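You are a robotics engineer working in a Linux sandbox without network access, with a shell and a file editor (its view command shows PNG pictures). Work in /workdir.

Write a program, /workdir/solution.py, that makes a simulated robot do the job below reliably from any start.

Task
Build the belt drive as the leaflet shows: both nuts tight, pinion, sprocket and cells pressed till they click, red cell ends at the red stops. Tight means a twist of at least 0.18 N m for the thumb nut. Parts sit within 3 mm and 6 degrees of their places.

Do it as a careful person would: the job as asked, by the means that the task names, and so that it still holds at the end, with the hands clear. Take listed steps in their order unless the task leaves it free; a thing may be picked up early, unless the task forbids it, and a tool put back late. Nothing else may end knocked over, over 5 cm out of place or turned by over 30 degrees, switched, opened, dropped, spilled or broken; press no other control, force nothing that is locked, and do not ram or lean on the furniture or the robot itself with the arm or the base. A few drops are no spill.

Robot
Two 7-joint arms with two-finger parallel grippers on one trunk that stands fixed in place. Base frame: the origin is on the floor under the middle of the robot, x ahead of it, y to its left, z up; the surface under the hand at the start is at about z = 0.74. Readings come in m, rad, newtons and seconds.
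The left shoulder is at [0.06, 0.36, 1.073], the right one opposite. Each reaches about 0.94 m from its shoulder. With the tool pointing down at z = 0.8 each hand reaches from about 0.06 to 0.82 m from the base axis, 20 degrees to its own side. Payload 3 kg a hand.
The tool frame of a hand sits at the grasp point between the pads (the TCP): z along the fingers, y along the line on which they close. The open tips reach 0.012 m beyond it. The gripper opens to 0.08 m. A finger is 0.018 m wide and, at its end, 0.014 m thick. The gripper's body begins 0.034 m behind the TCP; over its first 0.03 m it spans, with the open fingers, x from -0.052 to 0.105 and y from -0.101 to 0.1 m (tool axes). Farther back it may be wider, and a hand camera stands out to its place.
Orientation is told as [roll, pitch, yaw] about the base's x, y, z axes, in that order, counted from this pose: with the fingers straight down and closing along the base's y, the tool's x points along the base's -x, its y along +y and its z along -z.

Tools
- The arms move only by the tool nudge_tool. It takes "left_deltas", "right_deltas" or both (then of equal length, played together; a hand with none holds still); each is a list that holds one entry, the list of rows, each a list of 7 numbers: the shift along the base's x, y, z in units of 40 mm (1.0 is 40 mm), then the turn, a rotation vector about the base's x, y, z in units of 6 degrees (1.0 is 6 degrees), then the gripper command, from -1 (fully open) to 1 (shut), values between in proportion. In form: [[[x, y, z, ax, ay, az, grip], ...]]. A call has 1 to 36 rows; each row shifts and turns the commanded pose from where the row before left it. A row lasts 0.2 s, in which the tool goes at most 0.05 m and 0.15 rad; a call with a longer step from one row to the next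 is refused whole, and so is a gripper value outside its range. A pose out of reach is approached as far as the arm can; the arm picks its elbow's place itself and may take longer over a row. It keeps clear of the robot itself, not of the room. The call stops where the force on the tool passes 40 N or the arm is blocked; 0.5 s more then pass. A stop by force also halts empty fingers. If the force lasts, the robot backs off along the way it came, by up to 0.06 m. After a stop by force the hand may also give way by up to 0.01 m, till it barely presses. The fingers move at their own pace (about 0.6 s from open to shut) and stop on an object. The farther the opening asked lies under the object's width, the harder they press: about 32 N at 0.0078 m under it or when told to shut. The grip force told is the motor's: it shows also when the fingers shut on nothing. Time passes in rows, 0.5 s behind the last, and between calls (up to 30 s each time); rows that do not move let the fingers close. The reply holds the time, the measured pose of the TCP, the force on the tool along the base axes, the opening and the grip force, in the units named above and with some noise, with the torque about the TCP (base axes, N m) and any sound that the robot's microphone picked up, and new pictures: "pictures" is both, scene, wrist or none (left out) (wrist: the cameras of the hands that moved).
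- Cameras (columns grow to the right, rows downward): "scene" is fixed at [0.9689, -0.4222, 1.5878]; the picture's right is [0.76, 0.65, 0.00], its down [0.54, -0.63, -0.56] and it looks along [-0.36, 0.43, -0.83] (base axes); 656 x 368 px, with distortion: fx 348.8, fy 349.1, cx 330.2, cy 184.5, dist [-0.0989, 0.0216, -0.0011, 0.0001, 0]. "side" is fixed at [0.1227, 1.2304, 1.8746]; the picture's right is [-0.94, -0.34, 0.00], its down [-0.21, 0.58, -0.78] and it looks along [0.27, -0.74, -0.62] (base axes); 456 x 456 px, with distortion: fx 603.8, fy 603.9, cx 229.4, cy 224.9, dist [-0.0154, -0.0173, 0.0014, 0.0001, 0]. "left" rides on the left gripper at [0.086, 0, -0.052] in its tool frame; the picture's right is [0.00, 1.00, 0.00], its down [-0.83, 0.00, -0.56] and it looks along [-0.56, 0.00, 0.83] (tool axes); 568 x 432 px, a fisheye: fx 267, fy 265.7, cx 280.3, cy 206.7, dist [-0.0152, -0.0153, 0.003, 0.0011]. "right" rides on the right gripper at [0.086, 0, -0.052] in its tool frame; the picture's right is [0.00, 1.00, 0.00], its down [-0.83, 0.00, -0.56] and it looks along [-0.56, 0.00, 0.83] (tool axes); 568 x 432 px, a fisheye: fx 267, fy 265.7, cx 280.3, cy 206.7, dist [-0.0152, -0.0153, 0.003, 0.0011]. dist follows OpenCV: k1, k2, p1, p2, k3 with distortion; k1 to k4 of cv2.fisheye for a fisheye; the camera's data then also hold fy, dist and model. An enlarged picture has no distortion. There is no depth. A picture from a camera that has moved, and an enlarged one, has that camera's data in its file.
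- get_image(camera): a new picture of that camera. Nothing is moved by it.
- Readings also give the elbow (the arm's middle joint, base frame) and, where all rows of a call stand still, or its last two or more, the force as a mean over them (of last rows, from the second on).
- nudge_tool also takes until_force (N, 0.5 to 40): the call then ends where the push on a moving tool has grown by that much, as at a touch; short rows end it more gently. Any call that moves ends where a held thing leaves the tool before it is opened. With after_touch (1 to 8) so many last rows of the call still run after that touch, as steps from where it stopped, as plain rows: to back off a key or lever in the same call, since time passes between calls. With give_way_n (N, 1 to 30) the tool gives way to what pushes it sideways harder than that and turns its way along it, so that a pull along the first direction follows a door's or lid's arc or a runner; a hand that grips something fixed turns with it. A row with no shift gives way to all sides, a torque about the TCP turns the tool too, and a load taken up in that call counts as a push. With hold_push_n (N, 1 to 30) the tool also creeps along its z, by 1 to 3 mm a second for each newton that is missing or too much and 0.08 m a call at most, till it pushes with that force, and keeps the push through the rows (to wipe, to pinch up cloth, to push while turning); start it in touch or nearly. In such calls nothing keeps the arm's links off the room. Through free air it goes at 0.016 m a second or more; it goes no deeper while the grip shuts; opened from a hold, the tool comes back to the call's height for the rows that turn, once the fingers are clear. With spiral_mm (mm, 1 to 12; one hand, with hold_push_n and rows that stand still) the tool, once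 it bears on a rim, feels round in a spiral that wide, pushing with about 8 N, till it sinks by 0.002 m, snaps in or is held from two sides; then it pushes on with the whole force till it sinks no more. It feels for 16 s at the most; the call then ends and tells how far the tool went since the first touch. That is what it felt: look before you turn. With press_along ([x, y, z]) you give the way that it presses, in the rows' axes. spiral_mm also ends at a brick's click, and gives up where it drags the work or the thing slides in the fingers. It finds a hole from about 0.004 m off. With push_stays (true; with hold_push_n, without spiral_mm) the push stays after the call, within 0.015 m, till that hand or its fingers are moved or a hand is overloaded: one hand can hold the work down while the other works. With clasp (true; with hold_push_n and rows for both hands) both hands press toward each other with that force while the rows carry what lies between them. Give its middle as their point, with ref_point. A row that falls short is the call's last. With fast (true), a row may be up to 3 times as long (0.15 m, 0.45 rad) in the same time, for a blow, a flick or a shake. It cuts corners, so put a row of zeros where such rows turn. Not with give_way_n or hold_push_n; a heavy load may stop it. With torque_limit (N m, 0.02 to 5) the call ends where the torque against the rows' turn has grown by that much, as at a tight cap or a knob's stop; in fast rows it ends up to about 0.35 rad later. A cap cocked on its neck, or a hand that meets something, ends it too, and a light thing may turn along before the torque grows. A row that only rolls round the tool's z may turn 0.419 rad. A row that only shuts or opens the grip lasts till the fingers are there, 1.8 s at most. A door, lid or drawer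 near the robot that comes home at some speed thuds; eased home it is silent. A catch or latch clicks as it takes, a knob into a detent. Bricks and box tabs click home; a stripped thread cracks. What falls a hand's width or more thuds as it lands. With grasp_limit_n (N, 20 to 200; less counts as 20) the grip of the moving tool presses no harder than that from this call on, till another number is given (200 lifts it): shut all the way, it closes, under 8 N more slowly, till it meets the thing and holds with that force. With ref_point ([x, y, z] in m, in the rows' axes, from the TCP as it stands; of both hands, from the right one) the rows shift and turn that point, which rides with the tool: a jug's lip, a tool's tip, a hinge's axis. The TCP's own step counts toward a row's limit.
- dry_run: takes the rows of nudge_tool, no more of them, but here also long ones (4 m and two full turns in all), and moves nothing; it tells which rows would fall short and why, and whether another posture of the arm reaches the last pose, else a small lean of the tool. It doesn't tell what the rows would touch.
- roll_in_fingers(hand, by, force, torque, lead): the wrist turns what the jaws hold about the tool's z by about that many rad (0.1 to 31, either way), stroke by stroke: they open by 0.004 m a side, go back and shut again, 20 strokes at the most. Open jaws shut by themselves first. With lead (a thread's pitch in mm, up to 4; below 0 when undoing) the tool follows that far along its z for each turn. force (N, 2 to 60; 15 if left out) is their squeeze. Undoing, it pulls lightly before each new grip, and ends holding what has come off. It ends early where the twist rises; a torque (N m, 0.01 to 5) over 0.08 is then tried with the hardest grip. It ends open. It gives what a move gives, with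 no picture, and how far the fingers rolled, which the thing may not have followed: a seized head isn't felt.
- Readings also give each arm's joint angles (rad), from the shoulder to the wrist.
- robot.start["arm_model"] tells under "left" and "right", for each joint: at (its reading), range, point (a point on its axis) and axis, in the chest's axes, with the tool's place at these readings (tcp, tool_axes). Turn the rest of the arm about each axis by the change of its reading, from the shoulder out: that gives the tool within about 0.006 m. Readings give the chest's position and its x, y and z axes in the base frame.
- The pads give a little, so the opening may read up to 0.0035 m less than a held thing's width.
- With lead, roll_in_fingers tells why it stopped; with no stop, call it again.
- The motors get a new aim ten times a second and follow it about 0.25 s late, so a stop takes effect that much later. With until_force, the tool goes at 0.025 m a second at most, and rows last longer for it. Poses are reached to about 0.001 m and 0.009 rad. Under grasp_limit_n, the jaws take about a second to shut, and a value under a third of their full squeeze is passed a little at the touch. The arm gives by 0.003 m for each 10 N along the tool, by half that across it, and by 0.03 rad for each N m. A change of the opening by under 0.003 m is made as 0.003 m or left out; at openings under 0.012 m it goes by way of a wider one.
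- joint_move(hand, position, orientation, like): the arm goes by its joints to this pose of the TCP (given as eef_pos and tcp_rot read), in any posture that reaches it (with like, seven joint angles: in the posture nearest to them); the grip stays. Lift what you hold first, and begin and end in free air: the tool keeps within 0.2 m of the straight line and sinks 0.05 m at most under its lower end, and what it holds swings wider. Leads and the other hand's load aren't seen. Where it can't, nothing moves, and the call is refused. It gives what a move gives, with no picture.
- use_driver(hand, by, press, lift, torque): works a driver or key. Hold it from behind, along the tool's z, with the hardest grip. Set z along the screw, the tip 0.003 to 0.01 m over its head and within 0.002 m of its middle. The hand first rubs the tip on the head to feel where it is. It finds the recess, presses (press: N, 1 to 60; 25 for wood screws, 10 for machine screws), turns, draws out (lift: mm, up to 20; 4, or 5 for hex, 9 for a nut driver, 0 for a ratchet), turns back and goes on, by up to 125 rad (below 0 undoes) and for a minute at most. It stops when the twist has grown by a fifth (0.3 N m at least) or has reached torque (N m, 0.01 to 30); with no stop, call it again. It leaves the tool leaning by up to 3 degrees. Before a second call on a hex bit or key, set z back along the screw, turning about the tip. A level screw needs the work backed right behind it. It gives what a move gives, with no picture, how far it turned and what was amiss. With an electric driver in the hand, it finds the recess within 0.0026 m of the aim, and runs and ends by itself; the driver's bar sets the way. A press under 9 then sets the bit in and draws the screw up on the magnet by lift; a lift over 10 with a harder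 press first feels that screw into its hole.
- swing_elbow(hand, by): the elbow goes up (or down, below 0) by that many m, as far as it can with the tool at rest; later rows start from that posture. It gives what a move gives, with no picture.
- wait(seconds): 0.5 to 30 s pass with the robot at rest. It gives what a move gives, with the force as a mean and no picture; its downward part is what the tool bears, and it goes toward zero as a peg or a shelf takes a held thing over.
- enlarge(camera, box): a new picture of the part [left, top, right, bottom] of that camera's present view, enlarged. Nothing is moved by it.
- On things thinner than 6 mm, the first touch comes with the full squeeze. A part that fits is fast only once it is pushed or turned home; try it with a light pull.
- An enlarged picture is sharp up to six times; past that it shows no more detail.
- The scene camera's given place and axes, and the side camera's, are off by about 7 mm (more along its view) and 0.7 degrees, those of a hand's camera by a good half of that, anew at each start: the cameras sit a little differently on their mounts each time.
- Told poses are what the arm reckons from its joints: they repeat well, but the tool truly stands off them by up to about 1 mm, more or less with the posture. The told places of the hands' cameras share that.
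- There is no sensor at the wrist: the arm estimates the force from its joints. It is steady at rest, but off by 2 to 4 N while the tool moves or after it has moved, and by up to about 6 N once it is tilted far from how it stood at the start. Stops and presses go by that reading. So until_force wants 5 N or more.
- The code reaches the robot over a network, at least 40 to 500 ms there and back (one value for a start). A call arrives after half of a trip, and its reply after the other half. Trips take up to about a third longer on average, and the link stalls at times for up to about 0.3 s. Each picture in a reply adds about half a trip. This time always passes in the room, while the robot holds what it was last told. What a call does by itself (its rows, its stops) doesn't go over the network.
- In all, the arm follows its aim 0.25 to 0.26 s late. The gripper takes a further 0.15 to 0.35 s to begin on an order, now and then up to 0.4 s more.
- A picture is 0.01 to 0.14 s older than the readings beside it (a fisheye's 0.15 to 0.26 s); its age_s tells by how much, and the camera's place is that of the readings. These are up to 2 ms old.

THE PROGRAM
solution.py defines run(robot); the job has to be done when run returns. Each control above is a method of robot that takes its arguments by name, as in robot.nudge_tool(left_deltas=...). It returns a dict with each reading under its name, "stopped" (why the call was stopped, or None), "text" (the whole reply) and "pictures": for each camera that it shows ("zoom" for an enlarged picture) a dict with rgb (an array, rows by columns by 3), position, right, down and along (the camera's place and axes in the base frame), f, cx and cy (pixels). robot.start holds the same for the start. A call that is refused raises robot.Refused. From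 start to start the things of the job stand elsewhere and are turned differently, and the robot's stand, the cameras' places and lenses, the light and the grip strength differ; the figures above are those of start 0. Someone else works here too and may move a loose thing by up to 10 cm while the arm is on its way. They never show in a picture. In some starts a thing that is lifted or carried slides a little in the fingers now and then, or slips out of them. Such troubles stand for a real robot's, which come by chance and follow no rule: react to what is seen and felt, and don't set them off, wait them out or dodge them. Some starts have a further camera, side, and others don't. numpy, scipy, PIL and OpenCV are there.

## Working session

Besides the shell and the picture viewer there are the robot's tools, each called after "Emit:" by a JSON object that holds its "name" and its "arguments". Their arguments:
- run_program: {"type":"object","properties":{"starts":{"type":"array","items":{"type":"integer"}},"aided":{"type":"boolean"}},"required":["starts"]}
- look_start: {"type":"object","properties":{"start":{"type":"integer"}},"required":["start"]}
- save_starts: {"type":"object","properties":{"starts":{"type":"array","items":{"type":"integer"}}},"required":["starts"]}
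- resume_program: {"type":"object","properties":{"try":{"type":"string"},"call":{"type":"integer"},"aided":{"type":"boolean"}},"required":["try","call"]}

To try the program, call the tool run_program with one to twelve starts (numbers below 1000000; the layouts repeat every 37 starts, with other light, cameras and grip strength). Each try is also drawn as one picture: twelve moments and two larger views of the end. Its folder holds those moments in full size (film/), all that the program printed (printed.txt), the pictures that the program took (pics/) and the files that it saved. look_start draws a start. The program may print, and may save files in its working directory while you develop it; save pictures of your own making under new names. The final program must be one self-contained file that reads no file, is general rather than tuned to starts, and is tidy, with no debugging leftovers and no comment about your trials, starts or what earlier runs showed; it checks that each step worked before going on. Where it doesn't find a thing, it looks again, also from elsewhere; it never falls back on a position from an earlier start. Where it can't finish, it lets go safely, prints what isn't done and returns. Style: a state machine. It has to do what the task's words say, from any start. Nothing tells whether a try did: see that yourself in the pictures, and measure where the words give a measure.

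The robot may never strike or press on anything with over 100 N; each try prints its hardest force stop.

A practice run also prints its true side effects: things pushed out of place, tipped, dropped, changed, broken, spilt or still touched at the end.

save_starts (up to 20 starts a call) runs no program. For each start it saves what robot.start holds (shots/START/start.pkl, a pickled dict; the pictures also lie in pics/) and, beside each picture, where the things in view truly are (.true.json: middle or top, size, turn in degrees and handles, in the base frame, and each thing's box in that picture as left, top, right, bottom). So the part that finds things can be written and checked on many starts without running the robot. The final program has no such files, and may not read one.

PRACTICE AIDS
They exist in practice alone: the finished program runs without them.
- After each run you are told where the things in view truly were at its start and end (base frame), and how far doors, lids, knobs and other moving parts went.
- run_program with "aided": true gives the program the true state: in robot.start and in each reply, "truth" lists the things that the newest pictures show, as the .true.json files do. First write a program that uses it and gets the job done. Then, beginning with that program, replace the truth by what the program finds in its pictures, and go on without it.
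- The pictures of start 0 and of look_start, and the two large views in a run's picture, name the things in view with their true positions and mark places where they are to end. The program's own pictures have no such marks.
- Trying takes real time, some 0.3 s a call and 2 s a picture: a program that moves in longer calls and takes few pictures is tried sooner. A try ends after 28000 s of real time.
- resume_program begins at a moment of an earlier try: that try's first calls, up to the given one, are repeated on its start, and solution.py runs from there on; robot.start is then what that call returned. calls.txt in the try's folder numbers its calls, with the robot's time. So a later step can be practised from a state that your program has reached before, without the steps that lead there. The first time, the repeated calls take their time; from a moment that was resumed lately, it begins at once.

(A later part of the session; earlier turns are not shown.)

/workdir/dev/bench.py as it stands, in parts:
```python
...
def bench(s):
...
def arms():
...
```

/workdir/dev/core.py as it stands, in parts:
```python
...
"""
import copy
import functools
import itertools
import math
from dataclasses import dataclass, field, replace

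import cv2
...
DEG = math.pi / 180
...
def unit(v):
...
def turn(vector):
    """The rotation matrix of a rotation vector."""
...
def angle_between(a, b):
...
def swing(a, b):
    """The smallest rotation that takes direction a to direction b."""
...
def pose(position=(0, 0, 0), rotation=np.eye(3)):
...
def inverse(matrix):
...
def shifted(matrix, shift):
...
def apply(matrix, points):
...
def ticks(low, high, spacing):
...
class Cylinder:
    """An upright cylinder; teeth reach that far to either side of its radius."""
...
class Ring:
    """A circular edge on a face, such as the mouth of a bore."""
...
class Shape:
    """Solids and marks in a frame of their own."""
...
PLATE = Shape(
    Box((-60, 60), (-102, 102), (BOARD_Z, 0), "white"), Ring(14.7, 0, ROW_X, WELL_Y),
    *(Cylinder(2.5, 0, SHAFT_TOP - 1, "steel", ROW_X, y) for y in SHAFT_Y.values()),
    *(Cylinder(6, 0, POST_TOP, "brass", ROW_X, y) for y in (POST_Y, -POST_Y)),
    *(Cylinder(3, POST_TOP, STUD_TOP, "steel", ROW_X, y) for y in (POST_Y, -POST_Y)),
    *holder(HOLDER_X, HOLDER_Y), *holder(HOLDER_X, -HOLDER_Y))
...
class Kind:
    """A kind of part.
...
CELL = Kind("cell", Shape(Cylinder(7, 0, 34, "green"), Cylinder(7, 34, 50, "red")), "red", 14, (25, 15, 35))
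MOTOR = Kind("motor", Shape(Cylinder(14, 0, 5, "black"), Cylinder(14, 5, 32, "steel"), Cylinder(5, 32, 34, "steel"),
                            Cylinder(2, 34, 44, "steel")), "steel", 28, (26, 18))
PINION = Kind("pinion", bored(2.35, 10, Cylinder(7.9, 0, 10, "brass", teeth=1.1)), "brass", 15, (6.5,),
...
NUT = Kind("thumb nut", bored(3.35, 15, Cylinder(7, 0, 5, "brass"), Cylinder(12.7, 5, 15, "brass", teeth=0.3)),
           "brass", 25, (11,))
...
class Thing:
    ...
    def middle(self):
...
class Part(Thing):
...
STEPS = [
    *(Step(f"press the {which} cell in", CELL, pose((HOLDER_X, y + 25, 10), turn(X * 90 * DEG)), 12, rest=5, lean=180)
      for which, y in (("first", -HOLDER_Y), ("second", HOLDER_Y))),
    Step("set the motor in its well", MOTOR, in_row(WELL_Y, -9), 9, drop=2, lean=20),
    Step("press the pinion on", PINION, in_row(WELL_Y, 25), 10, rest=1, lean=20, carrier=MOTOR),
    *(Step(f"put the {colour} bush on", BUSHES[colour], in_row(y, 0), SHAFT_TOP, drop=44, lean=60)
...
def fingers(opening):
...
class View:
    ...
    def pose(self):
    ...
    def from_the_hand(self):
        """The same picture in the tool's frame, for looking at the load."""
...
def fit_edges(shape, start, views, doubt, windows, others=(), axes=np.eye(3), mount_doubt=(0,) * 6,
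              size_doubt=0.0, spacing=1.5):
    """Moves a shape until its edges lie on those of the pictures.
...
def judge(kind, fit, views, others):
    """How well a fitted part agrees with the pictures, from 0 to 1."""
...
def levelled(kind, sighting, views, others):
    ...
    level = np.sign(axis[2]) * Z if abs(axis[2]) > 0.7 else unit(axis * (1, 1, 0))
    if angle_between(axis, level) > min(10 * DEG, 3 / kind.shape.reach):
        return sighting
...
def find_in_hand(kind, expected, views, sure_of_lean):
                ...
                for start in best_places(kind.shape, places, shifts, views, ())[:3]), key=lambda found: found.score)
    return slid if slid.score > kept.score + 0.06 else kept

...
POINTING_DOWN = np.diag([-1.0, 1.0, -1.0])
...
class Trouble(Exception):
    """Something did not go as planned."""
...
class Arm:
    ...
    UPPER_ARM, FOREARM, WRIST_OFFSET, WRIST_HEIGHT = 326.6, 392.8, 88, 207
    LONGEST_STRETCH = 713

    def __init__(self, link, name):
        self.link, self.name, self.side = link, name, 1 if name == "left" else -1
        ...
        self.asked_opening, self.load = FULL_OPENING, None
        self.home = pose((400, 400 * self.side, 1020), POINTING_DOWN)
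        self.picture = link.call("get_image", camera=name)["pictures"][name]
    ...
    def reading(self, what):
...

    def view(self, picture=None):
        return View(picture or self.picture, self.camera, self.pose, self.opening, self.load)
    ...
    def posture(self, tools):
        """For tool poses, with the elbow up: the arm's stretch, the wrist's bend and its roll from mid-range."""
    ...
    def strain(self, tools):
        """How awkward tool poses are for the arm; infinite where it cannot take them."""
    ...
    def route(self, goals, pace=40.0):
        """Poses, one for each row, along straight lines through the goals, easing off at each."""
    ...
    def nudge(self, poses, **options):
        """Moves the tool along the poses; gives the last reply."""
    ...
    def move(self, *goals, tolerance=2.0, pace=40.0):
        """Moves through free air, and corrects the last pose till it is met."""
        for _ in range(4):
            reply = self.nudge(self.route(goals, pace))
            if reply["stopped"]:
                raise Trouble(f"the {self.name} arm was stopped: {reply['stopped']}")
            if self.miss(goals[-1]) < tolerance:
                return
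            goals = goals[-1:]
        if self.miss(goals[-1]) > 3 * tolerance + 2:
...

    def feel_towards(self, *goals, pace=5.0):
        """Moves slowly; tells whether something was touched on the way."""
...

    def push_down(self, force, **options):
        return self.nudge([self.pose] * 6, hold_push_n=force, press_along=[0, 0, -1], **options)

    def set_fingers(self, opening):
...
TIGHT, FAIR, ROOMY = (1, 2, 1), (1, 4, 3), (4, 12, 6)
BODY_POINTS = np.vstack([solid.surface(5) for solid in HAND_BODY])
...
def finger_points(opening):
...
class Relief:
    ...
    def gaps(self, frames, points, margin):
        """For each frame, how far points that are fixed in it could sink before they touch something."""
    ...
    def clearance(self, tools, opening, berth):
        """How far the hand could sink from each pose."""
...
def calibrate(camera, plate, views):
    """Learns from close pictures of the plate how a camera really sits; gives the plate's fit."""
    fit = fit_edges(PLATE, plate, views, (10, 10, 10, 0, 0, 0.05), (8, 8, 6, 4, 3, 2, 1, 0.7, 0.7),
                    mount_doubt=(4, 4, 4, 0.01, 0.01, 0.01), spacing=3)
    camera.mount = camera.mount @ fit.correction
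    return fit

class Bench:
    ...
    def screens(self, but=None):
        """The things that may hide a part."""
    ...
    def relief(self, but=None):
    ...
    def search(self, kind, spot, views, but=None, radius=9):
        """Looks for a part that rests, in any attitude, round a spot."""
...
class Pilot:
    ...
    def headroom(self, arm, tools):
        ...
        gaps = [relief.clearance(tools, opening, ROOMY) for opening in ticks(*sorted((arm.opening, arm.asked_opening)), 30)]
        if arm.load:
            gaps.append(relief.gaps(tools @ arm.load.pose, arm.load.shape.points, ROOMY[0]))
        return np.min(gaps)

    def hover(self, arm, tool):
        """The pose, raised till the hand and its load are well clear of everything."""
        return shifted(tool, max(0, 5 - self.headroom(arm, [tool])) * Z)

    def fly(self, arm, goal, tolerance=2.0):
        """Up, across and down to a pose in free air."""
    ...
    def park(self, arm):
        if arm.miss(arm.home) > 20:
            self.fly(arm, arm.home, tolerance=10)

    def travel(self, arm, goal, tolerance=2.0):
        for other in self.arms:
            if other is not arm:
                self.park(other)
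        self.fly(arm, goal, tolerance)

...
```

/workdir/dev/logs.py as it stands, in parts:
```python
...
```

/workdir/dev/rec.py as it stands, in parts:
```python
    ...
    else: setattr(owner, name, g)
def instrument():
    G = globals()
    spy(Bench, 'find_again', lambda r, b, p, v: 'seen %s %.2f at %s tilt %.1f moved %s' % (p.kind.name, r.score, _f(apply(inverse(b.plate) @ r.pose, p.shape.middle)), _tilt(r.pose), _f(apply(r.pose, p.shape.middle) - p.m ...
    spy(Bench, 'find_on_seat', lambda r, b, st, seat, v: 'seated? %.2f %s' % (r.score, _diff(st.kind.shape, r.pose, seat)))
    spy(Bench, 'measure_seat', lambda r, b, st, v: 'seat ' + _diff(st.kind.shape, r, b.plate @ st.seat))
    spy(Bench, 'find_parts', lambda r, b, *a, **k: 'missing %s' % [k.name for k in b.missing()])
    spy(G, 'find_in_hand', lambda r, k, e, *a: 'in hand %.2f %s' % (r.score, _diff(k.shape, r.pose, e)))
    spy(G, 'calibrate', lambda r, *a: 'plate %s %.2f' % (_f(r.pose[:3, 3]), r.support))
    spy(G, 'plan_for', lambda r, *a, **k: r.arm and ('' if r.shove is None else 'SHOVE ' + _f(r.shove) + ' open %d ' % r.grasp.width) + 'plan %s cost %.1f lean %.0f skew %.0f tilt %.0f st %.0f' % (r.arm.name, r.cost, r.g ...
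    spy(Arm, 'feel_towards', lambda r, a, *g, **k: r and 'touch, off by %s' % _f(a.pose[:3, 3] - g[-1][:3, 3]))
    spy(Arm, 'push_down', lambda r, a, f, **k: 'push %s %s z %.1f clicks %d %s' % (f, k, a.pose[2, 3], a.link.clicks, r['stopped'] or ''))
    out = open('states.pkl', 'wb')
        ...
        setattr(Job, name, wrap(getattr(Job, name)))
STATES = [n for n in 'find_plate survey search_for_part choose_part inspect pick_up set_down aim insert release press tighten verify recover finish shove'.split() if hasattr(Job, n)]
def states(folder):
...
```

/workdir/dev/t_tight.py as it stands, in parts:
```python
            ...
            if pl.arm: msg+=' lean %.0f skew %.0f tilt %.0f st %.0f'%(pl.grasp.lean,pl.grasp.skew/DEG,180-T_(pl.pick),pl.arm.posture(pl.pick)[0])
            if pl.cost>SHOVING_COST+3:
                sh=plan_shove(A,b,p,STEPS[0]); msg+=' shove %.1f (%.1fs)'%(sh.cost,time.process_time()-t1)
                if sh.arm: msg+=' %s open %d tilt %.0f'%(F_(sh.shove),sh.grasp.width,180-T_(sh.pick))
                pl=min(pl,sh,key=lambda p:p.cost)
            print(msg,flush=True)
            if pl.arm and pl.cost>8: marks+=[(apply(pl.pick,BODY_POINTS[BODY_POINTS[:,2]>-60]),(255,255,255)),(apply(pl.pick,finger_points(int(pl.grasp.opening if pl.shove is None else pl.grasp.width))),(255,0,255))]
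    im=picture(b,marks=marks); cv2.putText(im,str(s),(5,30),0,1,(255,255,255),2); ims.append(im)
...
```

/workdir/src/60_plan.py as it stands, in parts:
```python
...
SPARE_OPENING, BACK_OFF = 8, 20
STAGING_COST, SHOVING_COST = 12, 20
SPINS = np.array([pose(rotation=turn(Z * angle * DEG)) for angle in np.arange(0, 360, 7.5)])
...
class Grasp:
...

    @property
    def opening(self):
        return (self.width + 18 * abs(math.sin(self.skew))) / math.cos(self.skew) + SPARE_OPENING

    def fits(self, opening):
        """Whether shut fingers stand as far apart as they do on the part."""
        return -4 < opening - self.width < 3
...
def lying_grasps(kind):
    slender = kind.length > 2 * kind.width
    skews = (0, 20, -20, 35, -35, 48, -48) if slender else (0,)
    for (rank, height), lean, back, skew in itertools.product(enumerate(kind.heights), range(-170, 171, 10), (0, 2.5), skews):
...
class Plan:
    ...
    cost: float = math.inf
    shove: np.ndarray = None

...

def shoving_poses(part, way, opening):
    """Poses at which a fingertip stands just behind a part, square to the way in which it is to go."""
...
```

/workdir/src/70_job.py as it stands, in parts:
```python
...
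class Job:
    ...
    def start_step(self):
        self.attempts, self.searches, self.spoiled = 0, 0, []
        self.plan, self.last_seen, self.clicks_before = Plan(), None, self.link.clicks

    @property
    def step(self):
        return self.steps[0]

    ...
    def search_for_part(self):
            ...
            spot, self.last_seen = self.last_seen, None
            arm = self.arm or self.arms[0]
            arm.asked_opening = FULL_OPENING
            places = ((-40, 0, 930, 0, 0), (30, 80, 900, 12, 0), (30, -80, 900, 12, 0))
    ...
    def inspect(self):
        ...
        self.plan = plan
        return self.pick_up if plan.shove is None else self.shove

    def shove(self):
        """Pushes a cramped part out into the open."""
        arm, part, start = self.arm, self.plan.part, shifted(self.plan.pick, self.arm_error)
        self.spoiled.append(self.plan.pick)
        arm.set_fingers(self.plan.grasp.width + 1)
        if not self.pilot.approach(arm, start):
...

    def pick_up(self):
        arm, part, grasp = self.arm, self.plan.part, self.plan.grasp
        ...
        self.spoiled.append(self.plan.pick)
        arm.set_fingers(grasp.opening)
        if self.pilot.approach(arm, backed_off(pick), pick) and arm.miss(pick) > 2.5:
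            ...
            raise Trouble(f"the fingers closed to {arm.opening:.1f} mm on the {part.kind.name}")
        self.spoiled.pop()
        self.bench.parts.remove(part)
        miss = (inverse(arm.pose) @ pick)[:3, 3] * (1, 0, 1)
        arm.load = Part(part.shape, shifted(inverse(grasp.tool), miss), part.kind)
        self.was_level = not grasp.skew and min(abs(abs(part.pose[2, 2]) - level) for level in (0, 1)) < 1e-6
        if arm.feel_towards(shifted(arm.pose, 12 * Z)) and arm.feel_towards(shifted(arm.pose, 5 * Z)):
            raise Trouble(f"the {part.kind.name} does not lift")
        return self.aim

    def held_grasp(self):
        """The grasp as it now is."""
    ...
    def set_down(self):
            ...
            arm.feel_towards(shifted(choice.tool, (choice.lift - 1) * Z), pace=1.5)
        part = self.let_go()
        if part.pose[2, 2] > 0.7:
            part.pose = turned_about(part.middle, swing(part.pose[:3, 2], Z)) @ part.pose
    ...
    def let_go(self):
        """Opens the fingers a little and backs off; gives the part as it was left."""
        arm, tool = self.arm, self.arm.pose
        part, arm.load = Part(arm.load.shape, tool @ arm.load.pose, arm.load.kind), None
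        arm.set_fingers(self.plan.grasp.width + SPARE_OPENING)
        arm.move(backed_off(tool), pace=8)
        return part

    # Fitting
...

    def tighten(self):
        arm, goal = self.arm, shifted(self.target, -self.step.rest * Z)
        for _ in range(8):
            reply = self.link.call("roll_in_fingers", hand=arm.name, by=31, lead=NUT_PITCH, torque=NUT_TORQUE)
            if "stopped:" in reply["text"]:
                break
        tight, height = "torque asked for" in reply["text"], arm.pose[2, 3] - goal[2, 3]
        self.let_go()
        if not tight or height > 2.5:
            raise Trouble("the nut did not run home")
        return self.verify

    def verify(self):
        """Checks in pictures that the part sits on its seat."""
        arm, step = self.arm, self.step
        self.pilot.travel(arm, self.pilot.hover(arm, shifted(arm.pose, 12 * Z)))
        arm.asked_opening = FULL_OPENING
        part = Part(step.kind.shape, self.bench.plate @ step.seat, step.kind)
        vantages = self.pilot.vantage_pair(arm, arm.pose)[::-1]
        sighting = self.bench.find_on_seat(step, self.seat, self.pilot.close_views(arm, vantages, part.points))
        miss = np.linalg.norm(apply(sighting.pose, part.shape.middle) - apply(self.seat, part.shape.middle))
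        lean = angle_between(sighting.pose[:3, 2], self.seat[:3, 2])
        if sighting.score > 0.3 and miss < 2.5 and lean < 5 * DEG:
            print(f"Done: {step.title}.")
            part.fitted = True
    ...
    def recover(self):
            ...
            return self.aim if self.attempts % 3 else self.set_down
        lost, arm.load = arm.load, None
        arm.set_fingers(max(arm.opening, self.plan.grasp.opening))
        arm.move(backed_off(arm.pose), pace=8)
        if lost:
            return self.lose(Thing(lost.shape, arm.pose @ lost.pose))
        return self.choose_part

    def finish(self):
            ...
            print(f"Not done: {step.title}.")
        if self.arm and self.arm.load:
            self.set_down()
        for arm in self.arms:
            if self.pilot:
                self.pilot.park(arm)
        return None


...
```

View /tmp/m.png

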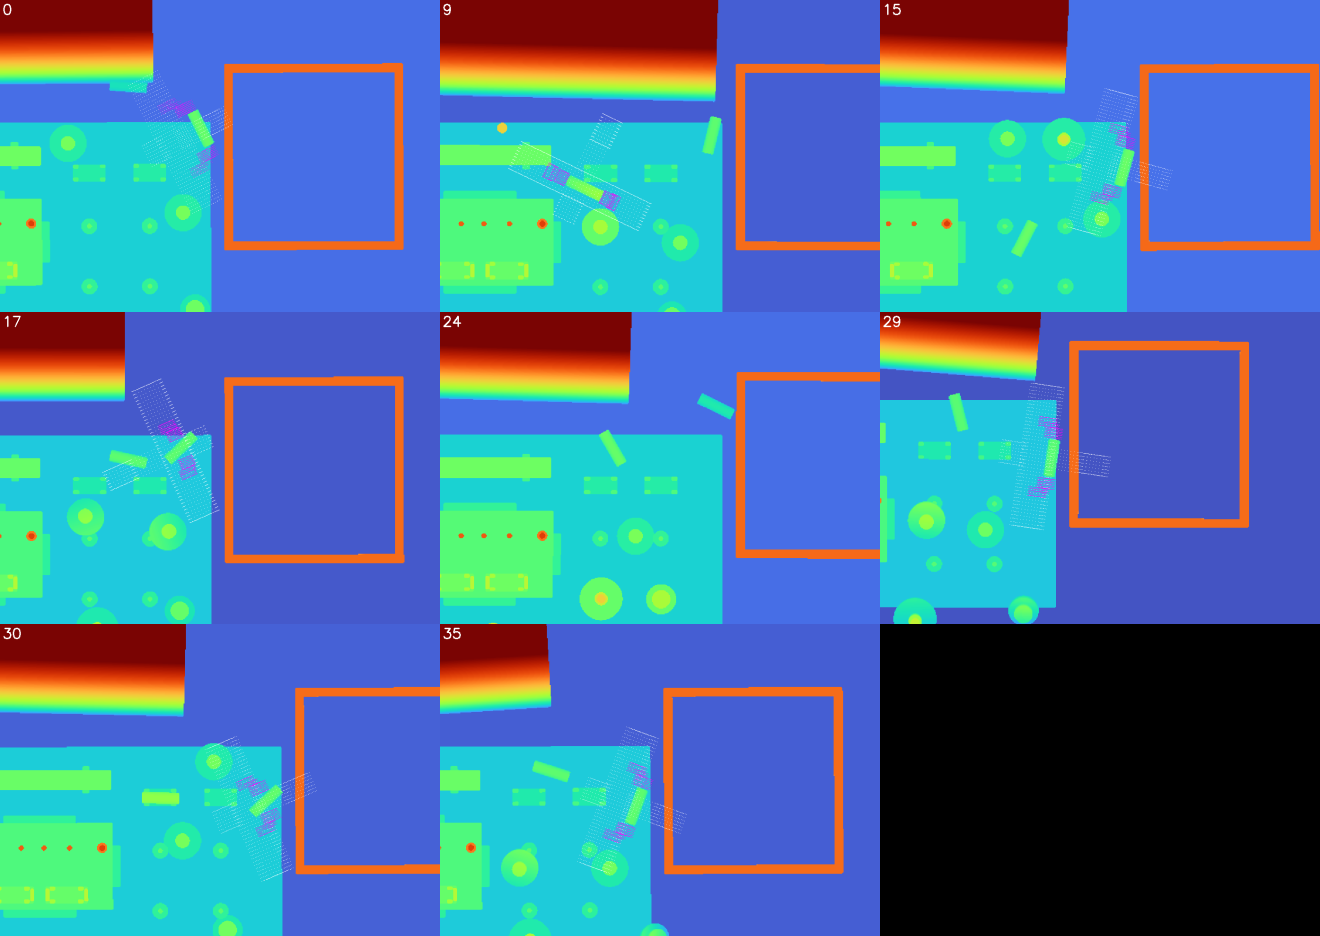

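```bash
cd /workdir/dev; cat > t_brute.py <<'E'
from bench import *
A=arms(); a=A[1]
for s,xy in((9,(808,-384)),(24,(866,-390)),(0,(878,-181))):
    b=bench(s); p=min(b.parts,key=lambda p:np.linalg.norm(p.middle[:2]-xy)); rel=b.relief(but=p); ax=unit(p.pose[:3,2]*(1,1,0)); h=math.atan2(ax[1],ax[0]); print('==',s,F_(ax))
    out=[]
    for skew,lean,roll,along,off in itertools.product(range(-180,180,10),range(-50,51,10),(0,6,-6,12,-12),(0,10,-10,19,-19),(0,.5,-.5,1,-1)):
        sk=abs(math.sin(skew*DEG)); ck=abs(math.cos(skew*DEG)); w=min((14+18*sk)/max(ck,1e-6),50*sk+14*ck)
        if along and sk>.6: continue
        op=w+8 if not off else w+8+abs(off)*(72-w)
        R=turn(Z*(h+skew*DEG))@turn(X*roll*DEG)@turn(Y*lean*DEG)
        T=pinch(p.middle+along*ax+R[:,1]*(1,1,0)*off*(72-w)/2,R); 
        tips=apply(T,fingers(op)[0].corners).tolist()+apply(T,fingers(op)[3].corners).tolist(); tips=np.array(tips); z=p.middle[2]
        T=shifted(T,Z*(z-2.5-max(tips[:8,2].min(),tips[8:,2].min())))
        if np.isfinite(a.strain(T)): out.append((skew,lean,roll,along,off,round(op),T))
    res=[]
    for op in set(o[5] for o in out):
        sub=[o for o in out if o[5]==op]; T=np.array([o[6] for o in sub]); f=rel.gaps(T,finger_points(op),1); k=np.flatnonzero(f>.5)
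        if len(k):
            for i,g in zip(k,rel.gaps(T[k],BODY_POINTS,2)): res.append((g,f[i],sub[i][:6],a.strain(T[i])))
    res.sort(key=lambda r:-r[0]); 
    for name,test in(('any',lambda o:True),('no roll',lambda o:o[2]==0),('no off',lambda o:o[4]==0),('no along',lambda o:o[3]==0)):
        print(name,[('%.0f'%r[0],r[2],'%.0f'%r[3]) for r in res if test(r[2])][:4])
    out=[]; tips=finger_points(0)
    for yaw,lean,roll,along in itertools.product(range(-180,180,15),range(-50,51,10),(0,10,-10,20,-20),(0,15,-15)):
        R=turn(Z*(h+yaw*DEG))@turn(X*roll*DEG)@turn(Y*lean*DEG)@POINTING_DOWN; t=tips@R.T; low=t[t[:,2]<t[:,2].min()+1].mean(0)
        T=pose(p.middle+along*ax+7*Z-low,R)
        if np.isfinite(a.strain(T)): out.append(((yaw,lean,roll,along),T))
    T=np.array([o[1] for o in out]); g=np.concatenate([rel.gaps(T[i:i+200],BODY_POINTS,2) for i in range(0,len(T),200)]); st=a.strain(T)
    print('press',[('%.0f'%g[i],out[i][0],'%.0f'%st[i]) for i in np.argsort(-g)[:5]],[('%.0f'%g[i],out[i][0],'%.0f'%st[i]) for i in np.argsort(-g) if out[i][0][2]==0][:4])
E
timeout 550 python3 t_brute.py; grep -h "skew [^0]" ../runs/018*/printed.txt
```

```text
== 9 (1.0,-0.2,0.0)
any [('1', (130, 50, 0, 0, 0.5, 66), '3'), ('-4', (120, 30, 0, 0, 1, 80), '1'), ('-8', (130, 50, 0, 0, 0, 51), '3'), ('-8', (120, 40, 0, 0, 1, 80), '2')]
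no roll [('1', (130, 50, 0, 0, 0.5, 66), '3'), ('-4', (120, 30, 0, 0, 1, 80), '1'), ('-8', (130, 50, 0, 0, 0, 51), '3'), ('-8', (120, 40, 0, 0, 1, 80), '2')]
no off [('-8', (130, 50, 0, 0, 0, 51), '3'), ('-15', (130, 40, 0, 0, 0, 51), '2'), ('-16', (-50, -30, 0, 0, 0, 51), '2'), ('-16', (130, 30, 0, 0, 0, 51), '1')]
no along [('1', (130, 50, 0, 0, 0.5, 66), '3'), ('-4', (120, 30, 0, 0, 1, 80), '1'), ('-8', (130, 50, 0, 0, 0, 51), '3'), ('-8', (120, 40, 0, 0, 1, 80), '2')]
press [('19', (105, 20, -20, -15), '1'), ('19', (120, 30, -10, -15), '1'), ('17', (120, 40, -10, -15), '2'), ('17', (90, 10, -20, -15), '1'), ('16', (105, 10, -20, -15), '1')] [('10', (120, 30, 0, -15), '1'), ('6', (120, 40, 0, -15), '2'), ('2', (-60, -30, 0, -15), '2'), ('1', (120, 50, 0, -15), '3')]
== 24 (-0.4,-0.9,0.0)
any [('11', (-140, 40, 0, 0, 0, 41), '5'), ('2', (-140, 30, 0, 0, 0, 41), '4'), ('-13', (40, -30, 0, 0, 0, 41), '5'), ('-23', (-130, 30, 0, 0, -1, 80), '3')]
no roll [('11', (-140, 40, 0, 0, 0, 41), '5'), ('2', (-140, 30, 0, 0, 0, 41), '4'), ('-13', (40, -30, 0, 0, 0, 41), '5'), ('-23', (-130, 30, 0, 0, -1, 80), '3')]
no off [('11', (-140, 40, 0, 0, 0, 41), '5'), ('2', (-140, 30, 0, 0, 0, 41), '4'), ('-13', (40, -30, 0, 0, 0, 41), '5'), ('-24', (-130, 40, 0, 0, 0, 51), '2')]
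no along [('11', (-140, 40, 0, 0, 0, 41), '5'), ('2', (-140, 30, 0, 0, 0, 41), '4'), ('-13', (40, -30, 0, 0, 0, 41), '5'), ('-23', (-130, 30, 0, 0, -1, 80), '3')]
press [('22', (-150, 30, -10, 15), '2'), ('17', (-135, 40, 0, 0), '2'), ('17', (-150, 40, -10, 15), '4'), ('16', (-150, 20, -10, 0), '2'), ('16', (-135, 40, -10, 0), '2')] [('17', (-135, 40, 0, 0), '2'), ('11', (-135, 30, 0, -15), '4'), ('-4', (45, -30, 0, -15), '4'), ('-16', (-135, 30, 0, 0), '2')]
== 0 (0.1,1.0,-0.0)
any [('10', (110, 40, 0, 0, 0.5, 70), '4'), ('10', (110, 40, 0, 0, 1, 80), '4'), ('9', (100, 40, 0, 0, 0.5, 70), '4'), ('9', (100, 40, 0, 0, 1, 80), '4')]
no roll [('10', (110, 40, 0, 0, 0.5, 70), '4'), ('10', (110, 40, 0, 0, 1, 80), '4'), ('9', (100, 40, 0, 0, 0.5, 70), '4'), ('9', (100, 40, 0, 0, 1, 80), '4')]
no off []
no along [('10', (110, 40, 0, 0, 0.5, 70), '4'), ('10', (110, 40, 0, 0, 1, 80), '4'), ('9', (100, 40, 0, 0, 0.5, 70), '4'), ('9', (100, 40, 0, 0, 1, 80), '4')]
press [('21', (150, 30, 10, -15), '2'), ('20', (135, 40, 0, 0), '2'), ('20', (105, 40, 0, -15), '4'), ('20', (75, 40, 0, -15), '2'), ('20', (135, 40, -10, 0), '3')] [('20', (135, 40, 0, 0), '2'), ('20', (105, 40, 0, -15), '4'), ('20', (75, 40, 0, -15), '2'), ('19', (150, 40, 0, -15), '2')]
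      plan right cost 7.9 lean -80 skew -20 tilt 12 st 624
      plan right cost 7.1 lean 90 skew 35 tilt 2 st 628
      plan right cost 6.1 lean 90 skew 35 tilt 0 st 623
```

```bash
cd /workdir/dev; cat > t_motor.py <<'E'
from replay import *
cases=[]
for s in (32,2,19,0):
    R=Run(s)
    for k,(n,name,_) in enumerate(R.S):
        if name in('inspect','aim','verify'):
            j=R.job(k)
            if j.steps and j.step.kind is MOTOR:
                j,V=R.views(k); b=j.bench
                if name=='inspect' and V: cases.append((s,name,V,b.find_again(j.plan.part,V).pose,b.screens(j.plan.part)))
                if name=='aim' and len(V)==4: cases.append((s,name,[v.from_the_hand() for v in V[1::2]],j.arm.load.pose,()))
                if name=='verify': cases.append((s,name,V,j.seat,b.screens()))
def model(cap,caph,top,ch,boss,tip,rs):
    return Kind('motor',Shape(Cylinder(cap,0,caph,'black'),Cylinder(14,caph,top,'steel'),Cylinder(5,top,boss,'steel'),Cylinder(rs,boss,tip,'steel'),*([Ring(*ch)] if ch else [])),'steel',28,(26,18))
def test(p):
    K=model(*p); out=[]
    for s,name,V,T,o in cases:
        f=fit_edges(K.shape,T,V,(2,2,2,.03,.03,0),(2,1.4,1,.6,.6),o,T[:3,:3]); out.append((f.support,judge(K,f,V,o).score))
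    out=np.array(out); print(p,out.mean(0),' '.join('%.0f'%(100*x) for x in out[:,1]),flush=True)
print([c[1][0] for c in cases])
for p in [(14,5,32,None,34,44,2),(14,5,31,(13,32),34,44,2),(14,5,30.5,(13,32),34,44,2),(13.5,5,31,(13,32),34,44,2),(14,4,31,(13,32),34,44,2),(13.5,4,31,(13,32),34,44,2),(14,5,31,(13,32),34,42,2),(14,5,31,None,34,44,2),(14,5,31,(13,32),35,44,2)]: test(p)
E
python3 t_motor.py
```

```text
['i', 'a', 'i', 'i', 'i', 'a', 'v', 'i', 'a', 'v', 'i', 'i', 'a', 'v', 'i', 'a', 'v']
(14, 5, 32, None, 34, 44, 2) [0.58 0.49] 56 38 59 53 57 46 48 42 44 42 53 53 42 41 54 50 52
(14, 5, 31, (13, 32), 34, 44, 2) [0.66 0.53] 62 46 61 58 62 53 50 50 47 44 54 54 53 47 57 54 55
(14, 5, 30.5, (13, 32), 34, 44, 2) [0.62 0.51] 60 42 60 58 62 48 46 48 45 41 53 53 51 46 57 51 52
(13.5, 5, 31, (13, 32), 34, 44, 2) [0.66 0.52] 62 43 62 57 61 49 48 50 45 42 53 52 50 45 58 50 50
(14, 4, 31, (13, 32), 34, 44, 2) [0.61 0.51] 59 43 57 57 60 48 49 48 43 44 55 53 50 47 54 52 55
(13.5, 4, 31, (13, 32), 34, 44, 2) [0.64 0.5 ] 61 40 60 57 61 47 48 51 43 41 51 51 46 45 57 48 50
(14, 5, 31, (13, 32), 34, 42, 2) [0.67 0.53] 62 46 62 59 62 53 49 52 48 42 54 56 54 47 58 54 54
(14, 5, 31, None, 34, 44, 2) [0.64 0.52] 60 44 63 57 60 50 49 47 43 44 52 55 51 45 57 53 53
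(14, 5, 31, (13, 32), 35, 44, 2) [0.63 0.52] 60 44 60 57 60 51 48 48 46 43 54 54 46 46 56 52 53
```

```bash
cd /workdir/dev && cat ed.py && python3 - <<'E'
from ed import sub
sub('20','''MOTOR = Kind("motor", Shape(Cylinder(14, 0, 5, "black"), Cylinder(14, 5, 32, "steel"), Cylinder(5, 32, 34, "steel"),
                            Cylinder(2, 34, 44, "steel")), "steel", 28, (26, 18))''','''MOTOR = Kind("motor", Shape(Cylinder(14, 0, 5, "black"), Cylinder(14, 5, 31, "steel"), Ring(13, 32),
                            Cylinder(5, 31, 34, "steel"), Cylinder(2, 34, 43, "steel")), "steel", 28, (26, 18))''')
sub('45','min(10 * DEG, 3 / kind.shape.reach)','min(16 * DEG, 3 / kind.shape.reach)')
sub('45','''    return slid if slid.score > kept.score + 0.06 else kept''','''    turned = angle_between(slid.pose[:3, 2], expected[:3, 2])
    return slid if slid.score > kept.score + 0.06 + 0.2 * turned else kept''')
sub('55','''    fit = fit_edges(PLATE, plate, views, (10, 10, 10, 0, 0, 0.05), (8, 8, 6, 4, 3, 2, 1, 0.7, 0.7),
                    mount_doubt=(4, 4, 4, 0.01, 0.01, 0.01), spacing=3)
    camera.mount = camera.mount @ fit.correction
    return fit''','''    for _ in range(4):
        fit = fit_edges(PLATE, plate, views, (10, 10, 10, 0, 0, 0.05), (8, 8, 6, 4, 3, 2, 1, 0.7, 0.7),
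                        mount_doubt=(4, 4, 4, 0.01, 0.01, 0.01), spacing=3)
        camera.mount, plate = camera.mount @ fit.correction, fit.pose
        if np.linalg.norm(fit.correction[:3, 3]) < 0.2:
            break
    return fit''')
sub('50','''    LONGEST_STRETCH = 713
''','''    LONGEST_STRETCH = 713
    HOME_JOINTS = [0.0, 0.3, 0.0, 1.8, 0.0, 1.1, 0.0]
''')
sub('50','pose((400, 400 * self.side, 1020), POINTING_DOWN)','pose((680, 470 * self.side, 1000), POINTING_DOWN)')
sub('50','''    def view(self, picture=None):''','''    @property
    def twist(self):
        """How far the upper arm is wound about itself."""
        return abs(self.reading("joint angles")[[0, 2]]).max()

    def view(self, picture=None):''')
sub('50','''    def feel_towards(self''','''    def straighten(self):
        """Takes the arm from near its home into its home posture, if it can."""
        with contextlib.suppress(Trouble):
            self.link.call("joint_move", hand=self.name, position=[float(x) for x in self.home[:3, 3] / 1000],
                           orientation=[0.0, 0.0, 0.0], like=self.HOME_JOINTS)

    def feel_towards(self''')
sub('50','''    def push_down(self, force, **options):
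        return self.nudge([self.pose] * 6, hold_push_n=force, press_along=[0, 0, -1], **options)
''','''    def push_down(self, force, *goals, **options):
        """Presses downward, at rest or on the way to some goals."""
        poses = [self.pose] * 5 + (self.route(goals, pace=3) if goals else [self.pose])
        return self.nudge(poses, hold_push_n=force, press_along=[0, 0, -1], **options)
''')
sub('00','import copy\n','import contextlib\nimport copy\n')
sub('65','''            self.fly(arm, arm.home, tolerance=10)

    def travel(self, arm, goal, tolerance=2.0):
        for other in self.arms:
            if other is not arm:
                self.park(other)
''','''            self.fly(arm, arm.home, tolerance=20)
        if arm.twist > 0.4:
            arm.straighten()

    def travel(self, arm, goal, tolerance=2.0):
        for other in self.arms:
            if other is not arm or arm.twist > 1.8:
                self.park(other)
''')
sub('60','STAGING_COST, SHOVING_COST = 12, 20','STAGING_COST, DRAGGING_COST = 12, 20')
sub('60','(0, 20, -20, 35, -35, 48, -48)','(0, 20, -20, 32, -32, 40, -40, 48, -48)')
sub('60','    shove: np.ndarray = None','    drag: np.ndarray = None')
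s=open('/workdir/src/60_plan.py').read(); i=s.index('def shoving_poses')
s=s[:i]+'''def touching_poses(part):
    """Poses at which the shut fingers rest with an edge of their tips on top of a part."""
    points = part.points
    ridge = points[points[:, 2] > points[:, 2].max() - 1]
    heading = ridge @ part.pose[:3, 2]
    spots = [ridge[abs(heading - np.quantile(heading, share)) < 4].mean(0) for share in (0.5, 0.2, 0.8)]
    tools = []
    for spot, lean, roll in itertools.product(spots, range(-40, 41, 10), (0, 10, -10)):
        attitude = turn(X * roll * DEG) @ turn(Y * lean * DEG) @ POINTING_DOWN
        edge = np.array([9 * np.sign(lean), 5 * np.sign(roll), 12]) * -np.sign(attitude[2] + 1e-9) * (np.sign(lean), np.sign(roll), 1)
        tools.append(pose(spot) @ SPINS[::2] @ pose(-attitude @ edge, attitude))
    return np.concatenate(tools)


def plan_drag(arms, bench, part, step, spoiled=()):
    """The best way to drag a cramped part, with a fingertip on top of it, to where it can be taken."""
    relief, best, start, tools = bench.relief(but=part), Plan(part), part.pose, touching_poses(part)
    core = part.shape.points + 2.5 * unit(part.shape.middle - part.shape.points)
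    heading, lying = math.atan2(start[1, 2], start[0, 2]), abs(start[2, 2]) < 0.5
    for quarter, distance in itertools.product(range(4), (20, 45, 80)):
        way, rolls = turn(Z * (heading + quarter * 90 * DEG)) @ X, lying and quarter % 2
        shifts = ticks(0, distance, 8)[:, None] * way
        if rolls and distance > 20 or relief.gaps(np.array([shifted(start, shift) for shift in shifts[1:]]), core, 1).min() < -1:
            continue
        part.pose = shifted(start, distance * way)
        part.pose = shifted(part.pose, -relief.gaps(part.pose[None], part.shape.points, 1)[0] * Z)
        cost, part.pose = DRAGGING_COST + 2 * rolls + plan_pick(arms, bench, part, step).cost / 2, start
        strokes = np.array([pose(shift) for shift in (1 + rolls) * shifts])
        for arm in arms:
            costs = cost + reluctance(tools, arm.pose, spoiled) + np.maximum(arm.strain(tools), arm.strain(strokes[-1] @ tools))
            for index in np.argsort(costs)[:np.sum(costs < best.cost)]:
                if relief.clearance(strokes @ tools[index], 0, FAIR).min() > 2:
                    best = Plan(part, arm, Grasp(None, 0, 0), tools[index], costs[index], strokes[-1, :3, 3])
                    break
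    return best


def plan_for(arms, bench, parts, step, spoiled):
    """The best plan for any of some parts."""
    plans = [plan_pick(arms, bench, part, step, spoiled) for part in parts]
    if min(plan.cost for plan in plans) > DRAGGING_COST + 5:
        plans += [plan_drag(arms, bench, part, step, spoiled) for part in parts]
    return min(plans, key=lambda plan: plan.cost)


'''
s=s.replace('''        edge = np.array([9 * np.sign(lean), 5 * np.sign(roll), 12]) * -np.sign(attitude[2] + 1e-9) * (np.sign(lean), np.sign(roll), 1)
''','''        edge = -np.sign(attitude[2].round(6)) * (9, 7, 12)
''')
open('/workdir/src/60_plan.py','w').write(s)
s=open('/workdir/src/70_job.py').read()
i=s.index('    def shove(self)'); j=s.index('    def pick_up(self)')
s=s[:i]+'''    def drag(self):
        """Draws a cramped part out into the open."""
        arm, part, start = self.arm, self.plan.part, shifted(self.plan.pick, self.arm_error)
        self.spoiled.append(self.plan.pick)
        arm.set_fingers(1)
        if not self.pilot.approach(arm, shifted(start, 15 * Z), shifted(start, 2 * Z)):
            arm.push_down(8, shifted(arm.pose, self.plan.drag))
        arm.move(shifted(arm.pose, 15 * Z), pace=5)
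        part.pose = shifted(part.pose, (arm.pose[:3, 3] - start[:3, 3]) * (0.7, 0.7, 0))
        return self.again(self.lose(part))

'''+s[j:]
i=s.index('    def tighten(self)'); j=s.index('    def verify(self)')
s=s[:i]+'''    def tighten(self):
        """Runs the nut down its stud, setting the hand right again after every few turns."""
        arm, home = self.arm, shifted(self.target, -(self.step.rest + 1) * Z)
        for _ in range(10):
            text = self.link.call("roll_in_fingers", hand=arm.name, by=15, lead=NUT_PITCH, torque=NUT_TORQUE)["text"]
            self.turned += float(re.search(r"fingers rolled: (-?[\\d.]+)", text)[1])
            if "stopped:" in text:
                break
            arm.load, arm.asked_opening = None, arm.opening
            left = max(0, self.step.rest - self.turned / math.tau * NUT_PITCH)
            arm.move(pose(home[:3, 3] + left * Z, swing(arm.pose[:3, 2], home[:3, 2]) @ arm.pose[:3, :3]), tolerance=0.8, pace=5)
        self.tight, arm.load = "torque asked for" in text, None
        self.let_go()
        return self.verify

    def regrip(self):
        """Goes back to a nut that is on its stud but not yet tight."""
        self.arm.set_fingers(self.plan.grasp.width + SPARE_OPENING)
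        if self.pilot.approach(self.arm, shifted(self.target, 20 * Z), self.target):
            raise Trouble("the hand touched something on its way to the nut")
        return self.tighten

'''+s[j:]
open('/workdir/src/70_job.py','w').write(s)
sub('00','import math\n','import math\nimport re\n')
sub('70','self.pick_up if plan.shove is None else self.shove','self.pick_up if plan.drag is None else self.drag')
sub('70','''        self.spoiled.append(self.plan.pick)
        arm.set_fingers(grasp.opening)''','''        arm.set_fingers(grasp.opening)''')
sub('70','''        self.spoiled.pop()
        self.bench.parts.remove(part)
        miss = (inverse(arm.pose) @ pick)[:3, 3] * (1, 0, 1)
        arm.load = Part(part.shape, shifted(inverse(grasp.tool), miss), part.kind)
        self.was_level = not grasp.skew and min(abs(abs(part.pose[2, 2]) - level) for level in (0, 1)) < 1e-6
        if arm.feel_towards(shifted(arm.pose, 12 * Z)) and arm.feel_towards(shifted(arm.pose, 5 * Z)):
            raise Trouble(f"the {part.kind.name} does not lift")
        return self.aim
''','''        miss = (inverse(arm.pose) @ pick)[:3, 3] * (1, 0, 1)
        if arm.feel_towards(shifted(arm.pose, 12 * Z)) and arm.feel_towards(shifted(arm.pose, 5 * Z)):
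            raise Trouble(f"the {part.kind.name} does not lift")
        self.bench.parts.remove(part)
        arm.load = Part(part.shape, shifted(inverse(grasp.tool), miss), part.kind)
        self.was_level = not grasp.skew and min(abs(abs(part.pose[2, 2]) - level) for level in (0, 1)) < 1e-6
        return self.aim
''')
sub('70','''        part = self.let_go()
        if part''','''        part = Part(arm.load.shape, arm.pose @ arm.load.pose, arm.load.kind)
        self.let_go()
        if part''')
sub('70','''        """Opens the fingers a little and backs off; gives the part as it was left."""
        arm, tool = self.arm, self.arm.pose
        part, arm.load = Part(arm.load.shape, tool @ arm.load.pose, arm.load.kind), None
        arm.set_fingers(self.plan.grasp.width + SPARE_OPENING)
        arm.move(backed_off(tool), pace=8)
        return part
''','''        """Opens the fingers a little and backs off."""
        arm, arm.load = self.arm, None
        arm.set_fingers(max(arm.opening, self.plan.grasp.width + SPARE_OPENING))
        arm.move(backed_off(arm.pose), pace=8)
'''.replace('arm, arm.load = self.arm, None','arm = self.arm\n        arm.load = None'))
sub('70','''        self.tight, arm.load = "torque asked for" in text, None
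''','''        self.tight = "torque asked for" in text
''')
sub('70','''        miss = np.linalg.norm(apply(sighting.pose, part.shape.middle) - apply(self.seat, part.shape.middle))
        lean = angle_between(sighting.pose[:3, 2], self.seat[:3, 2])
        if sighting.score > 0.3 and miss < 2.5 and lean < 5 * DEG:
''','''        miss = apply(sighting.pose, part.shape.middle) - apply(self.seat, part.shape.middle)
        in_line = sighting.score > 0.3 and math.hypot(*miss[:2]) < 2.5 and angle_between(
            sighting.pose[:3, 2], self.seat[:3, 2]) < 5 * DEG
        if in_line and step.kind is NUT and (miss[2] > 2.5 or not self.tight):
            print("The nut is not yet tight.")
            return self.again(self.regrip)
        if in_line and miss[2] < 2.5:
''')
sub('70','''        lost, arm.load = arm.load, None
        arm.set_fingers(max(arm.opening, self.plan.grasp.opening))
        arm.move(backed_off(arm.pose), pace=8)
        if lost:
            return self.lose(Thing(lost.shape, arm.pose @ lost.pose))
        return self.choose_part
''','''        if arm.load:
            lost = Thing(arm.load.shape, arm.pose @ arm.load.pose)
            self.let_go()
            return self.lose(lost)
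        self.spoiled.append(self.plan.pick)
        self.let_go()
        self.pilot.park(arm)
        return self.choose_part
''')
sub('70','''        self.plan, self.last_seen, self.clicks_before = Plan(), None, self.link.clicks
''','''        self.plan, self.last_seen, self.clicks_before = Plan(), None, self.link.clicks
        self.arm_error, self.was_level = np.zeros(3), True
        self.seat, self.target, self.lift = None, None, 0.0
        self.turned, self.tight = 0.0, False
''')
sub('70','''        if self.arm and self.arm.load:
            self.set_down()
        for arm in self.arms:
            if self.pilot:
                self.pilot.park(arm)
''','''        if self.arm and self.arm.load:
            with contextlib.suppress(Trouble):
                self.set_down()
        for arm in self.arms if self.pilot else ():
            with contextlib.suppress(Trouble):
                self.pilot.park(arm)
''')
E
python3 - <<'E'
s=open('/workdir/dev/rec.py').read()
s=s.replace("('' if r.shove is None else 'SHOVE ' + _f(r.shove) + ' open %d ' % r.grasp.width)","('' if r.drag is None else 'DRAG ' + _f(r.drag))").replace("finish shove'","finish drag regrip'")
s=s.replace("lambda r, a, f, **k: 'push","lambda r, a, f, *g, **k: 'push")
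s=s.replace("def instrument():\n    G = globals()\n","""def instrument():
    G = globals()
    if __name__ != 'full':
        import builtins
        spyfile = open('spy.txt', 'w')
        def both(*a, **k):
            builtins.print(*a, file=spyfile, flush=True)
            if not a[0].startswith(('[', ' ', 'Done')): builtins.print(str(a[0])[:90])
        G['print'] = both
    spy(Link, 'call', lambda r, l, c, **k: c in ('roll_in_fingers', 'joint_move') and _after(l, c, k, r))
""")
s=s.replace("def instrument():","""def _after(l, c, k, r):
    h = k['hand']
    if c == 'joint_move': return 'straighten %s %s' % (h, _f(r[h + '_joint angles']))
    t = l.robot.get_image(camera=h).get('truth') or [] if 'truth' in l.robot.start else []
    p = np.array(r[h + '_eef_pos']) * 1e3
    return 'roll %s %s %s' % (_f(p), ' '.join(x[-28:] for x in r['text'].splitlines() if x.startswith(('fingers', 'stopped', 'heard'))), [(_f(np.array(x['centre']) * 1e3), x.get('turn')) for x in t if x['name'] == 'thumb nut' and x['centre'][2] > .8])
def instrument():""")
open('/workdir/dev/rec.py','w').write(s)
E
cd /workdir; head -c 600 shots/0/pics/*scene*.true.json; echo; dev/mk.sh; cd dev; sed -i 's/SHOVING_COST+3/DRAGGING_COST+5/; s/plan_shove/plan_drag/; s/sh\.shove/sh.drag/; s/pl\.shove/pl.drag/' t_tight.py; timeout 500 python3 t_tight.py 0 9 24 15
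```

```text
def sub(f,a,b):
    f='/workdir/src/'+f; import glob; f=glob.glob(f+'*')[0]
    s=open(f).read(); assert s.count(a)==1,(f,a,s.count(a)); open(f,'w').write(s.replace(a,b))
{"time_s": 0.0, "things": [{"name": "can motor", "centre": [0.558, 0.167, 0.771], "size": [0.028, 0.028, 0.044], "yaw": 162.0, "tilt": 0, "foot_top_z": [0.749, 0.793], "box": [348, 136, 358, 148]}, {"name": "white bush", "centre": [0.649, 0.286, 0.762], "size": [0.012, 0.011, 0.026], "yaw": 85.0, "tilt": 0, "foot_top_z": [0.749, 0.775], "box": [396, 131, 401, 139]}, {"name": "white gear", "centre": [0.701, -0.258, 0.757], "size": [0.047, 0.047, 0.016], "yaw": -87.0, "tilt": 0, "foot_top_z": [0.749, 0.765], "box": [280, 262, 301, 283]}, {"name": "yellow bush", "centre": [0.736, 0.08, 0.766], "s
built
0 cell (818.2,-283.8,756.2) axis (0.9,0.4,0.0) cost 22.8 (0.4s) lean inf skew 0 tilt 45 st 663
0 cell (878.0,-181.6,745.4) axis (0.1,1.0,-0.0) cost inf (0.5s) shove inf (0.0s)
9 cell (808.6,-383.9,755.4) axis (1.0,-0.2,0.0) cost inf (0.8s) shove 30.6 (5.9s) (-77.8,18.5,0.0) open 0 tilt 22
9 cell (734.1,-204.7,759.2) axis (0.4,0.9,-0.2) cost 17.6 (0.7s) lean inf skew 0 tilt 9 st 632
24 cell (807.4,-244.0,756.3) axis (-0.9,-0.5,0.0) cost 3.3 (0.3s) lean 80 skew 0 tilt 10 st 646
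24 cell (866.4,-389.6,747.3) axis (-0.4,-0.9,0.0) cost 33.3 (0.4s) lean 130 skew 40 tilt 40 st 713 shove inf (1.7s)
15 cell (763.0,-345.2,756.4) axis (1.0,-0.3,-0.0) cost 23.9 (0.5s) lean inf skew 0 tilt 30 st 669
15 cell (663.4,-204.2,756.4) axis (0.9,-0.5,0.0) cost 8.1 (0.9s) lean 90 skew 48 tilt 0 st 545
```

```bash
cd /workdir/dev && python3 - <<'E'
from ed import sub
sub('60','''    core = part.shape.points + 2.5 * unit(part.shape.middle - part.shape.points)
''','''    core = 0.75 * part.shape.points + 0.25 * part.shape.middle
''')
sub('60','core, 1).min() < -1:','core, 1).min() < -1.5:')
E
./mk.sh; cat > t_d.py <<'E'
from bench import *
A=arms()
for s,xy in((24,(866,-390)),(0,(878,-181))):
    b=bench(s); p=min(b.parts,key=lambda p:np.linalg.norm(p.middle[:2]-xy)); real=full.plan_pick
    def pp(*a):
        r=real(*a); print('   after',F_(p.middle),'%.1f'%r.cost,r.arm and (r.grasp.lean,round(r.grasp.skew/DEG),int(r.arm.posture(r.pick)[0]))); return r
    full.plan_pick=pp; r=plan_drag(A,b,p,STEPS[0]); full.plan_pick=real; print(s,r.cost,r.drag)
    T=touching_poses(p); st=A[1].strain(T); T=T[np.isfinite(st)]; rel=b.relief(but=p); c=np.concatenate([rel.clearance(T[i:i+100],0,FAIR) for i in range(0,len(T),100)])
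    print([('%.0f'%c[i],int(A[1].posture(T[i])[0]),int(180-T_(T[i]))) for i in np.argsort(-c)[:10]])
E
python3 t_d.py
```

```text
built
   after (884.3,-398.5,827.3) 3.6 (80, 0, 679)
   after (875.3,-371.7,747.3) inf None
   after (886.4,-349.3,747.3) inf None
   after (901.9,-317.9,747.3) inf None
   after (848.5,-380.7,747.3) inf None
24 inf None
[('13', 707, 40), ('12', 698, 41), ('12', 711, 41), ('12', 690, 41), ('11', 701, 22), ('10', 708, 31), ('7', 705, 14), ('6', 695, 31), ('5', 712, 14), ('4', 698, 14)]
   after (858.0,-180.1,747.2) 20.4 (inf, 0, 663)
0 36.20623304277833 [-39.89   2.91   0.  ]
[('4', 665, 39), ('3', 668, 41), ('2', 670, 39), ('1', 707, 41), ('1', 673, 41), ('0', 664, 41), ('-0', 673, 39), ('-1', 664, 41), ('-1', 680, 41), ('-1', 665, 40)]
```

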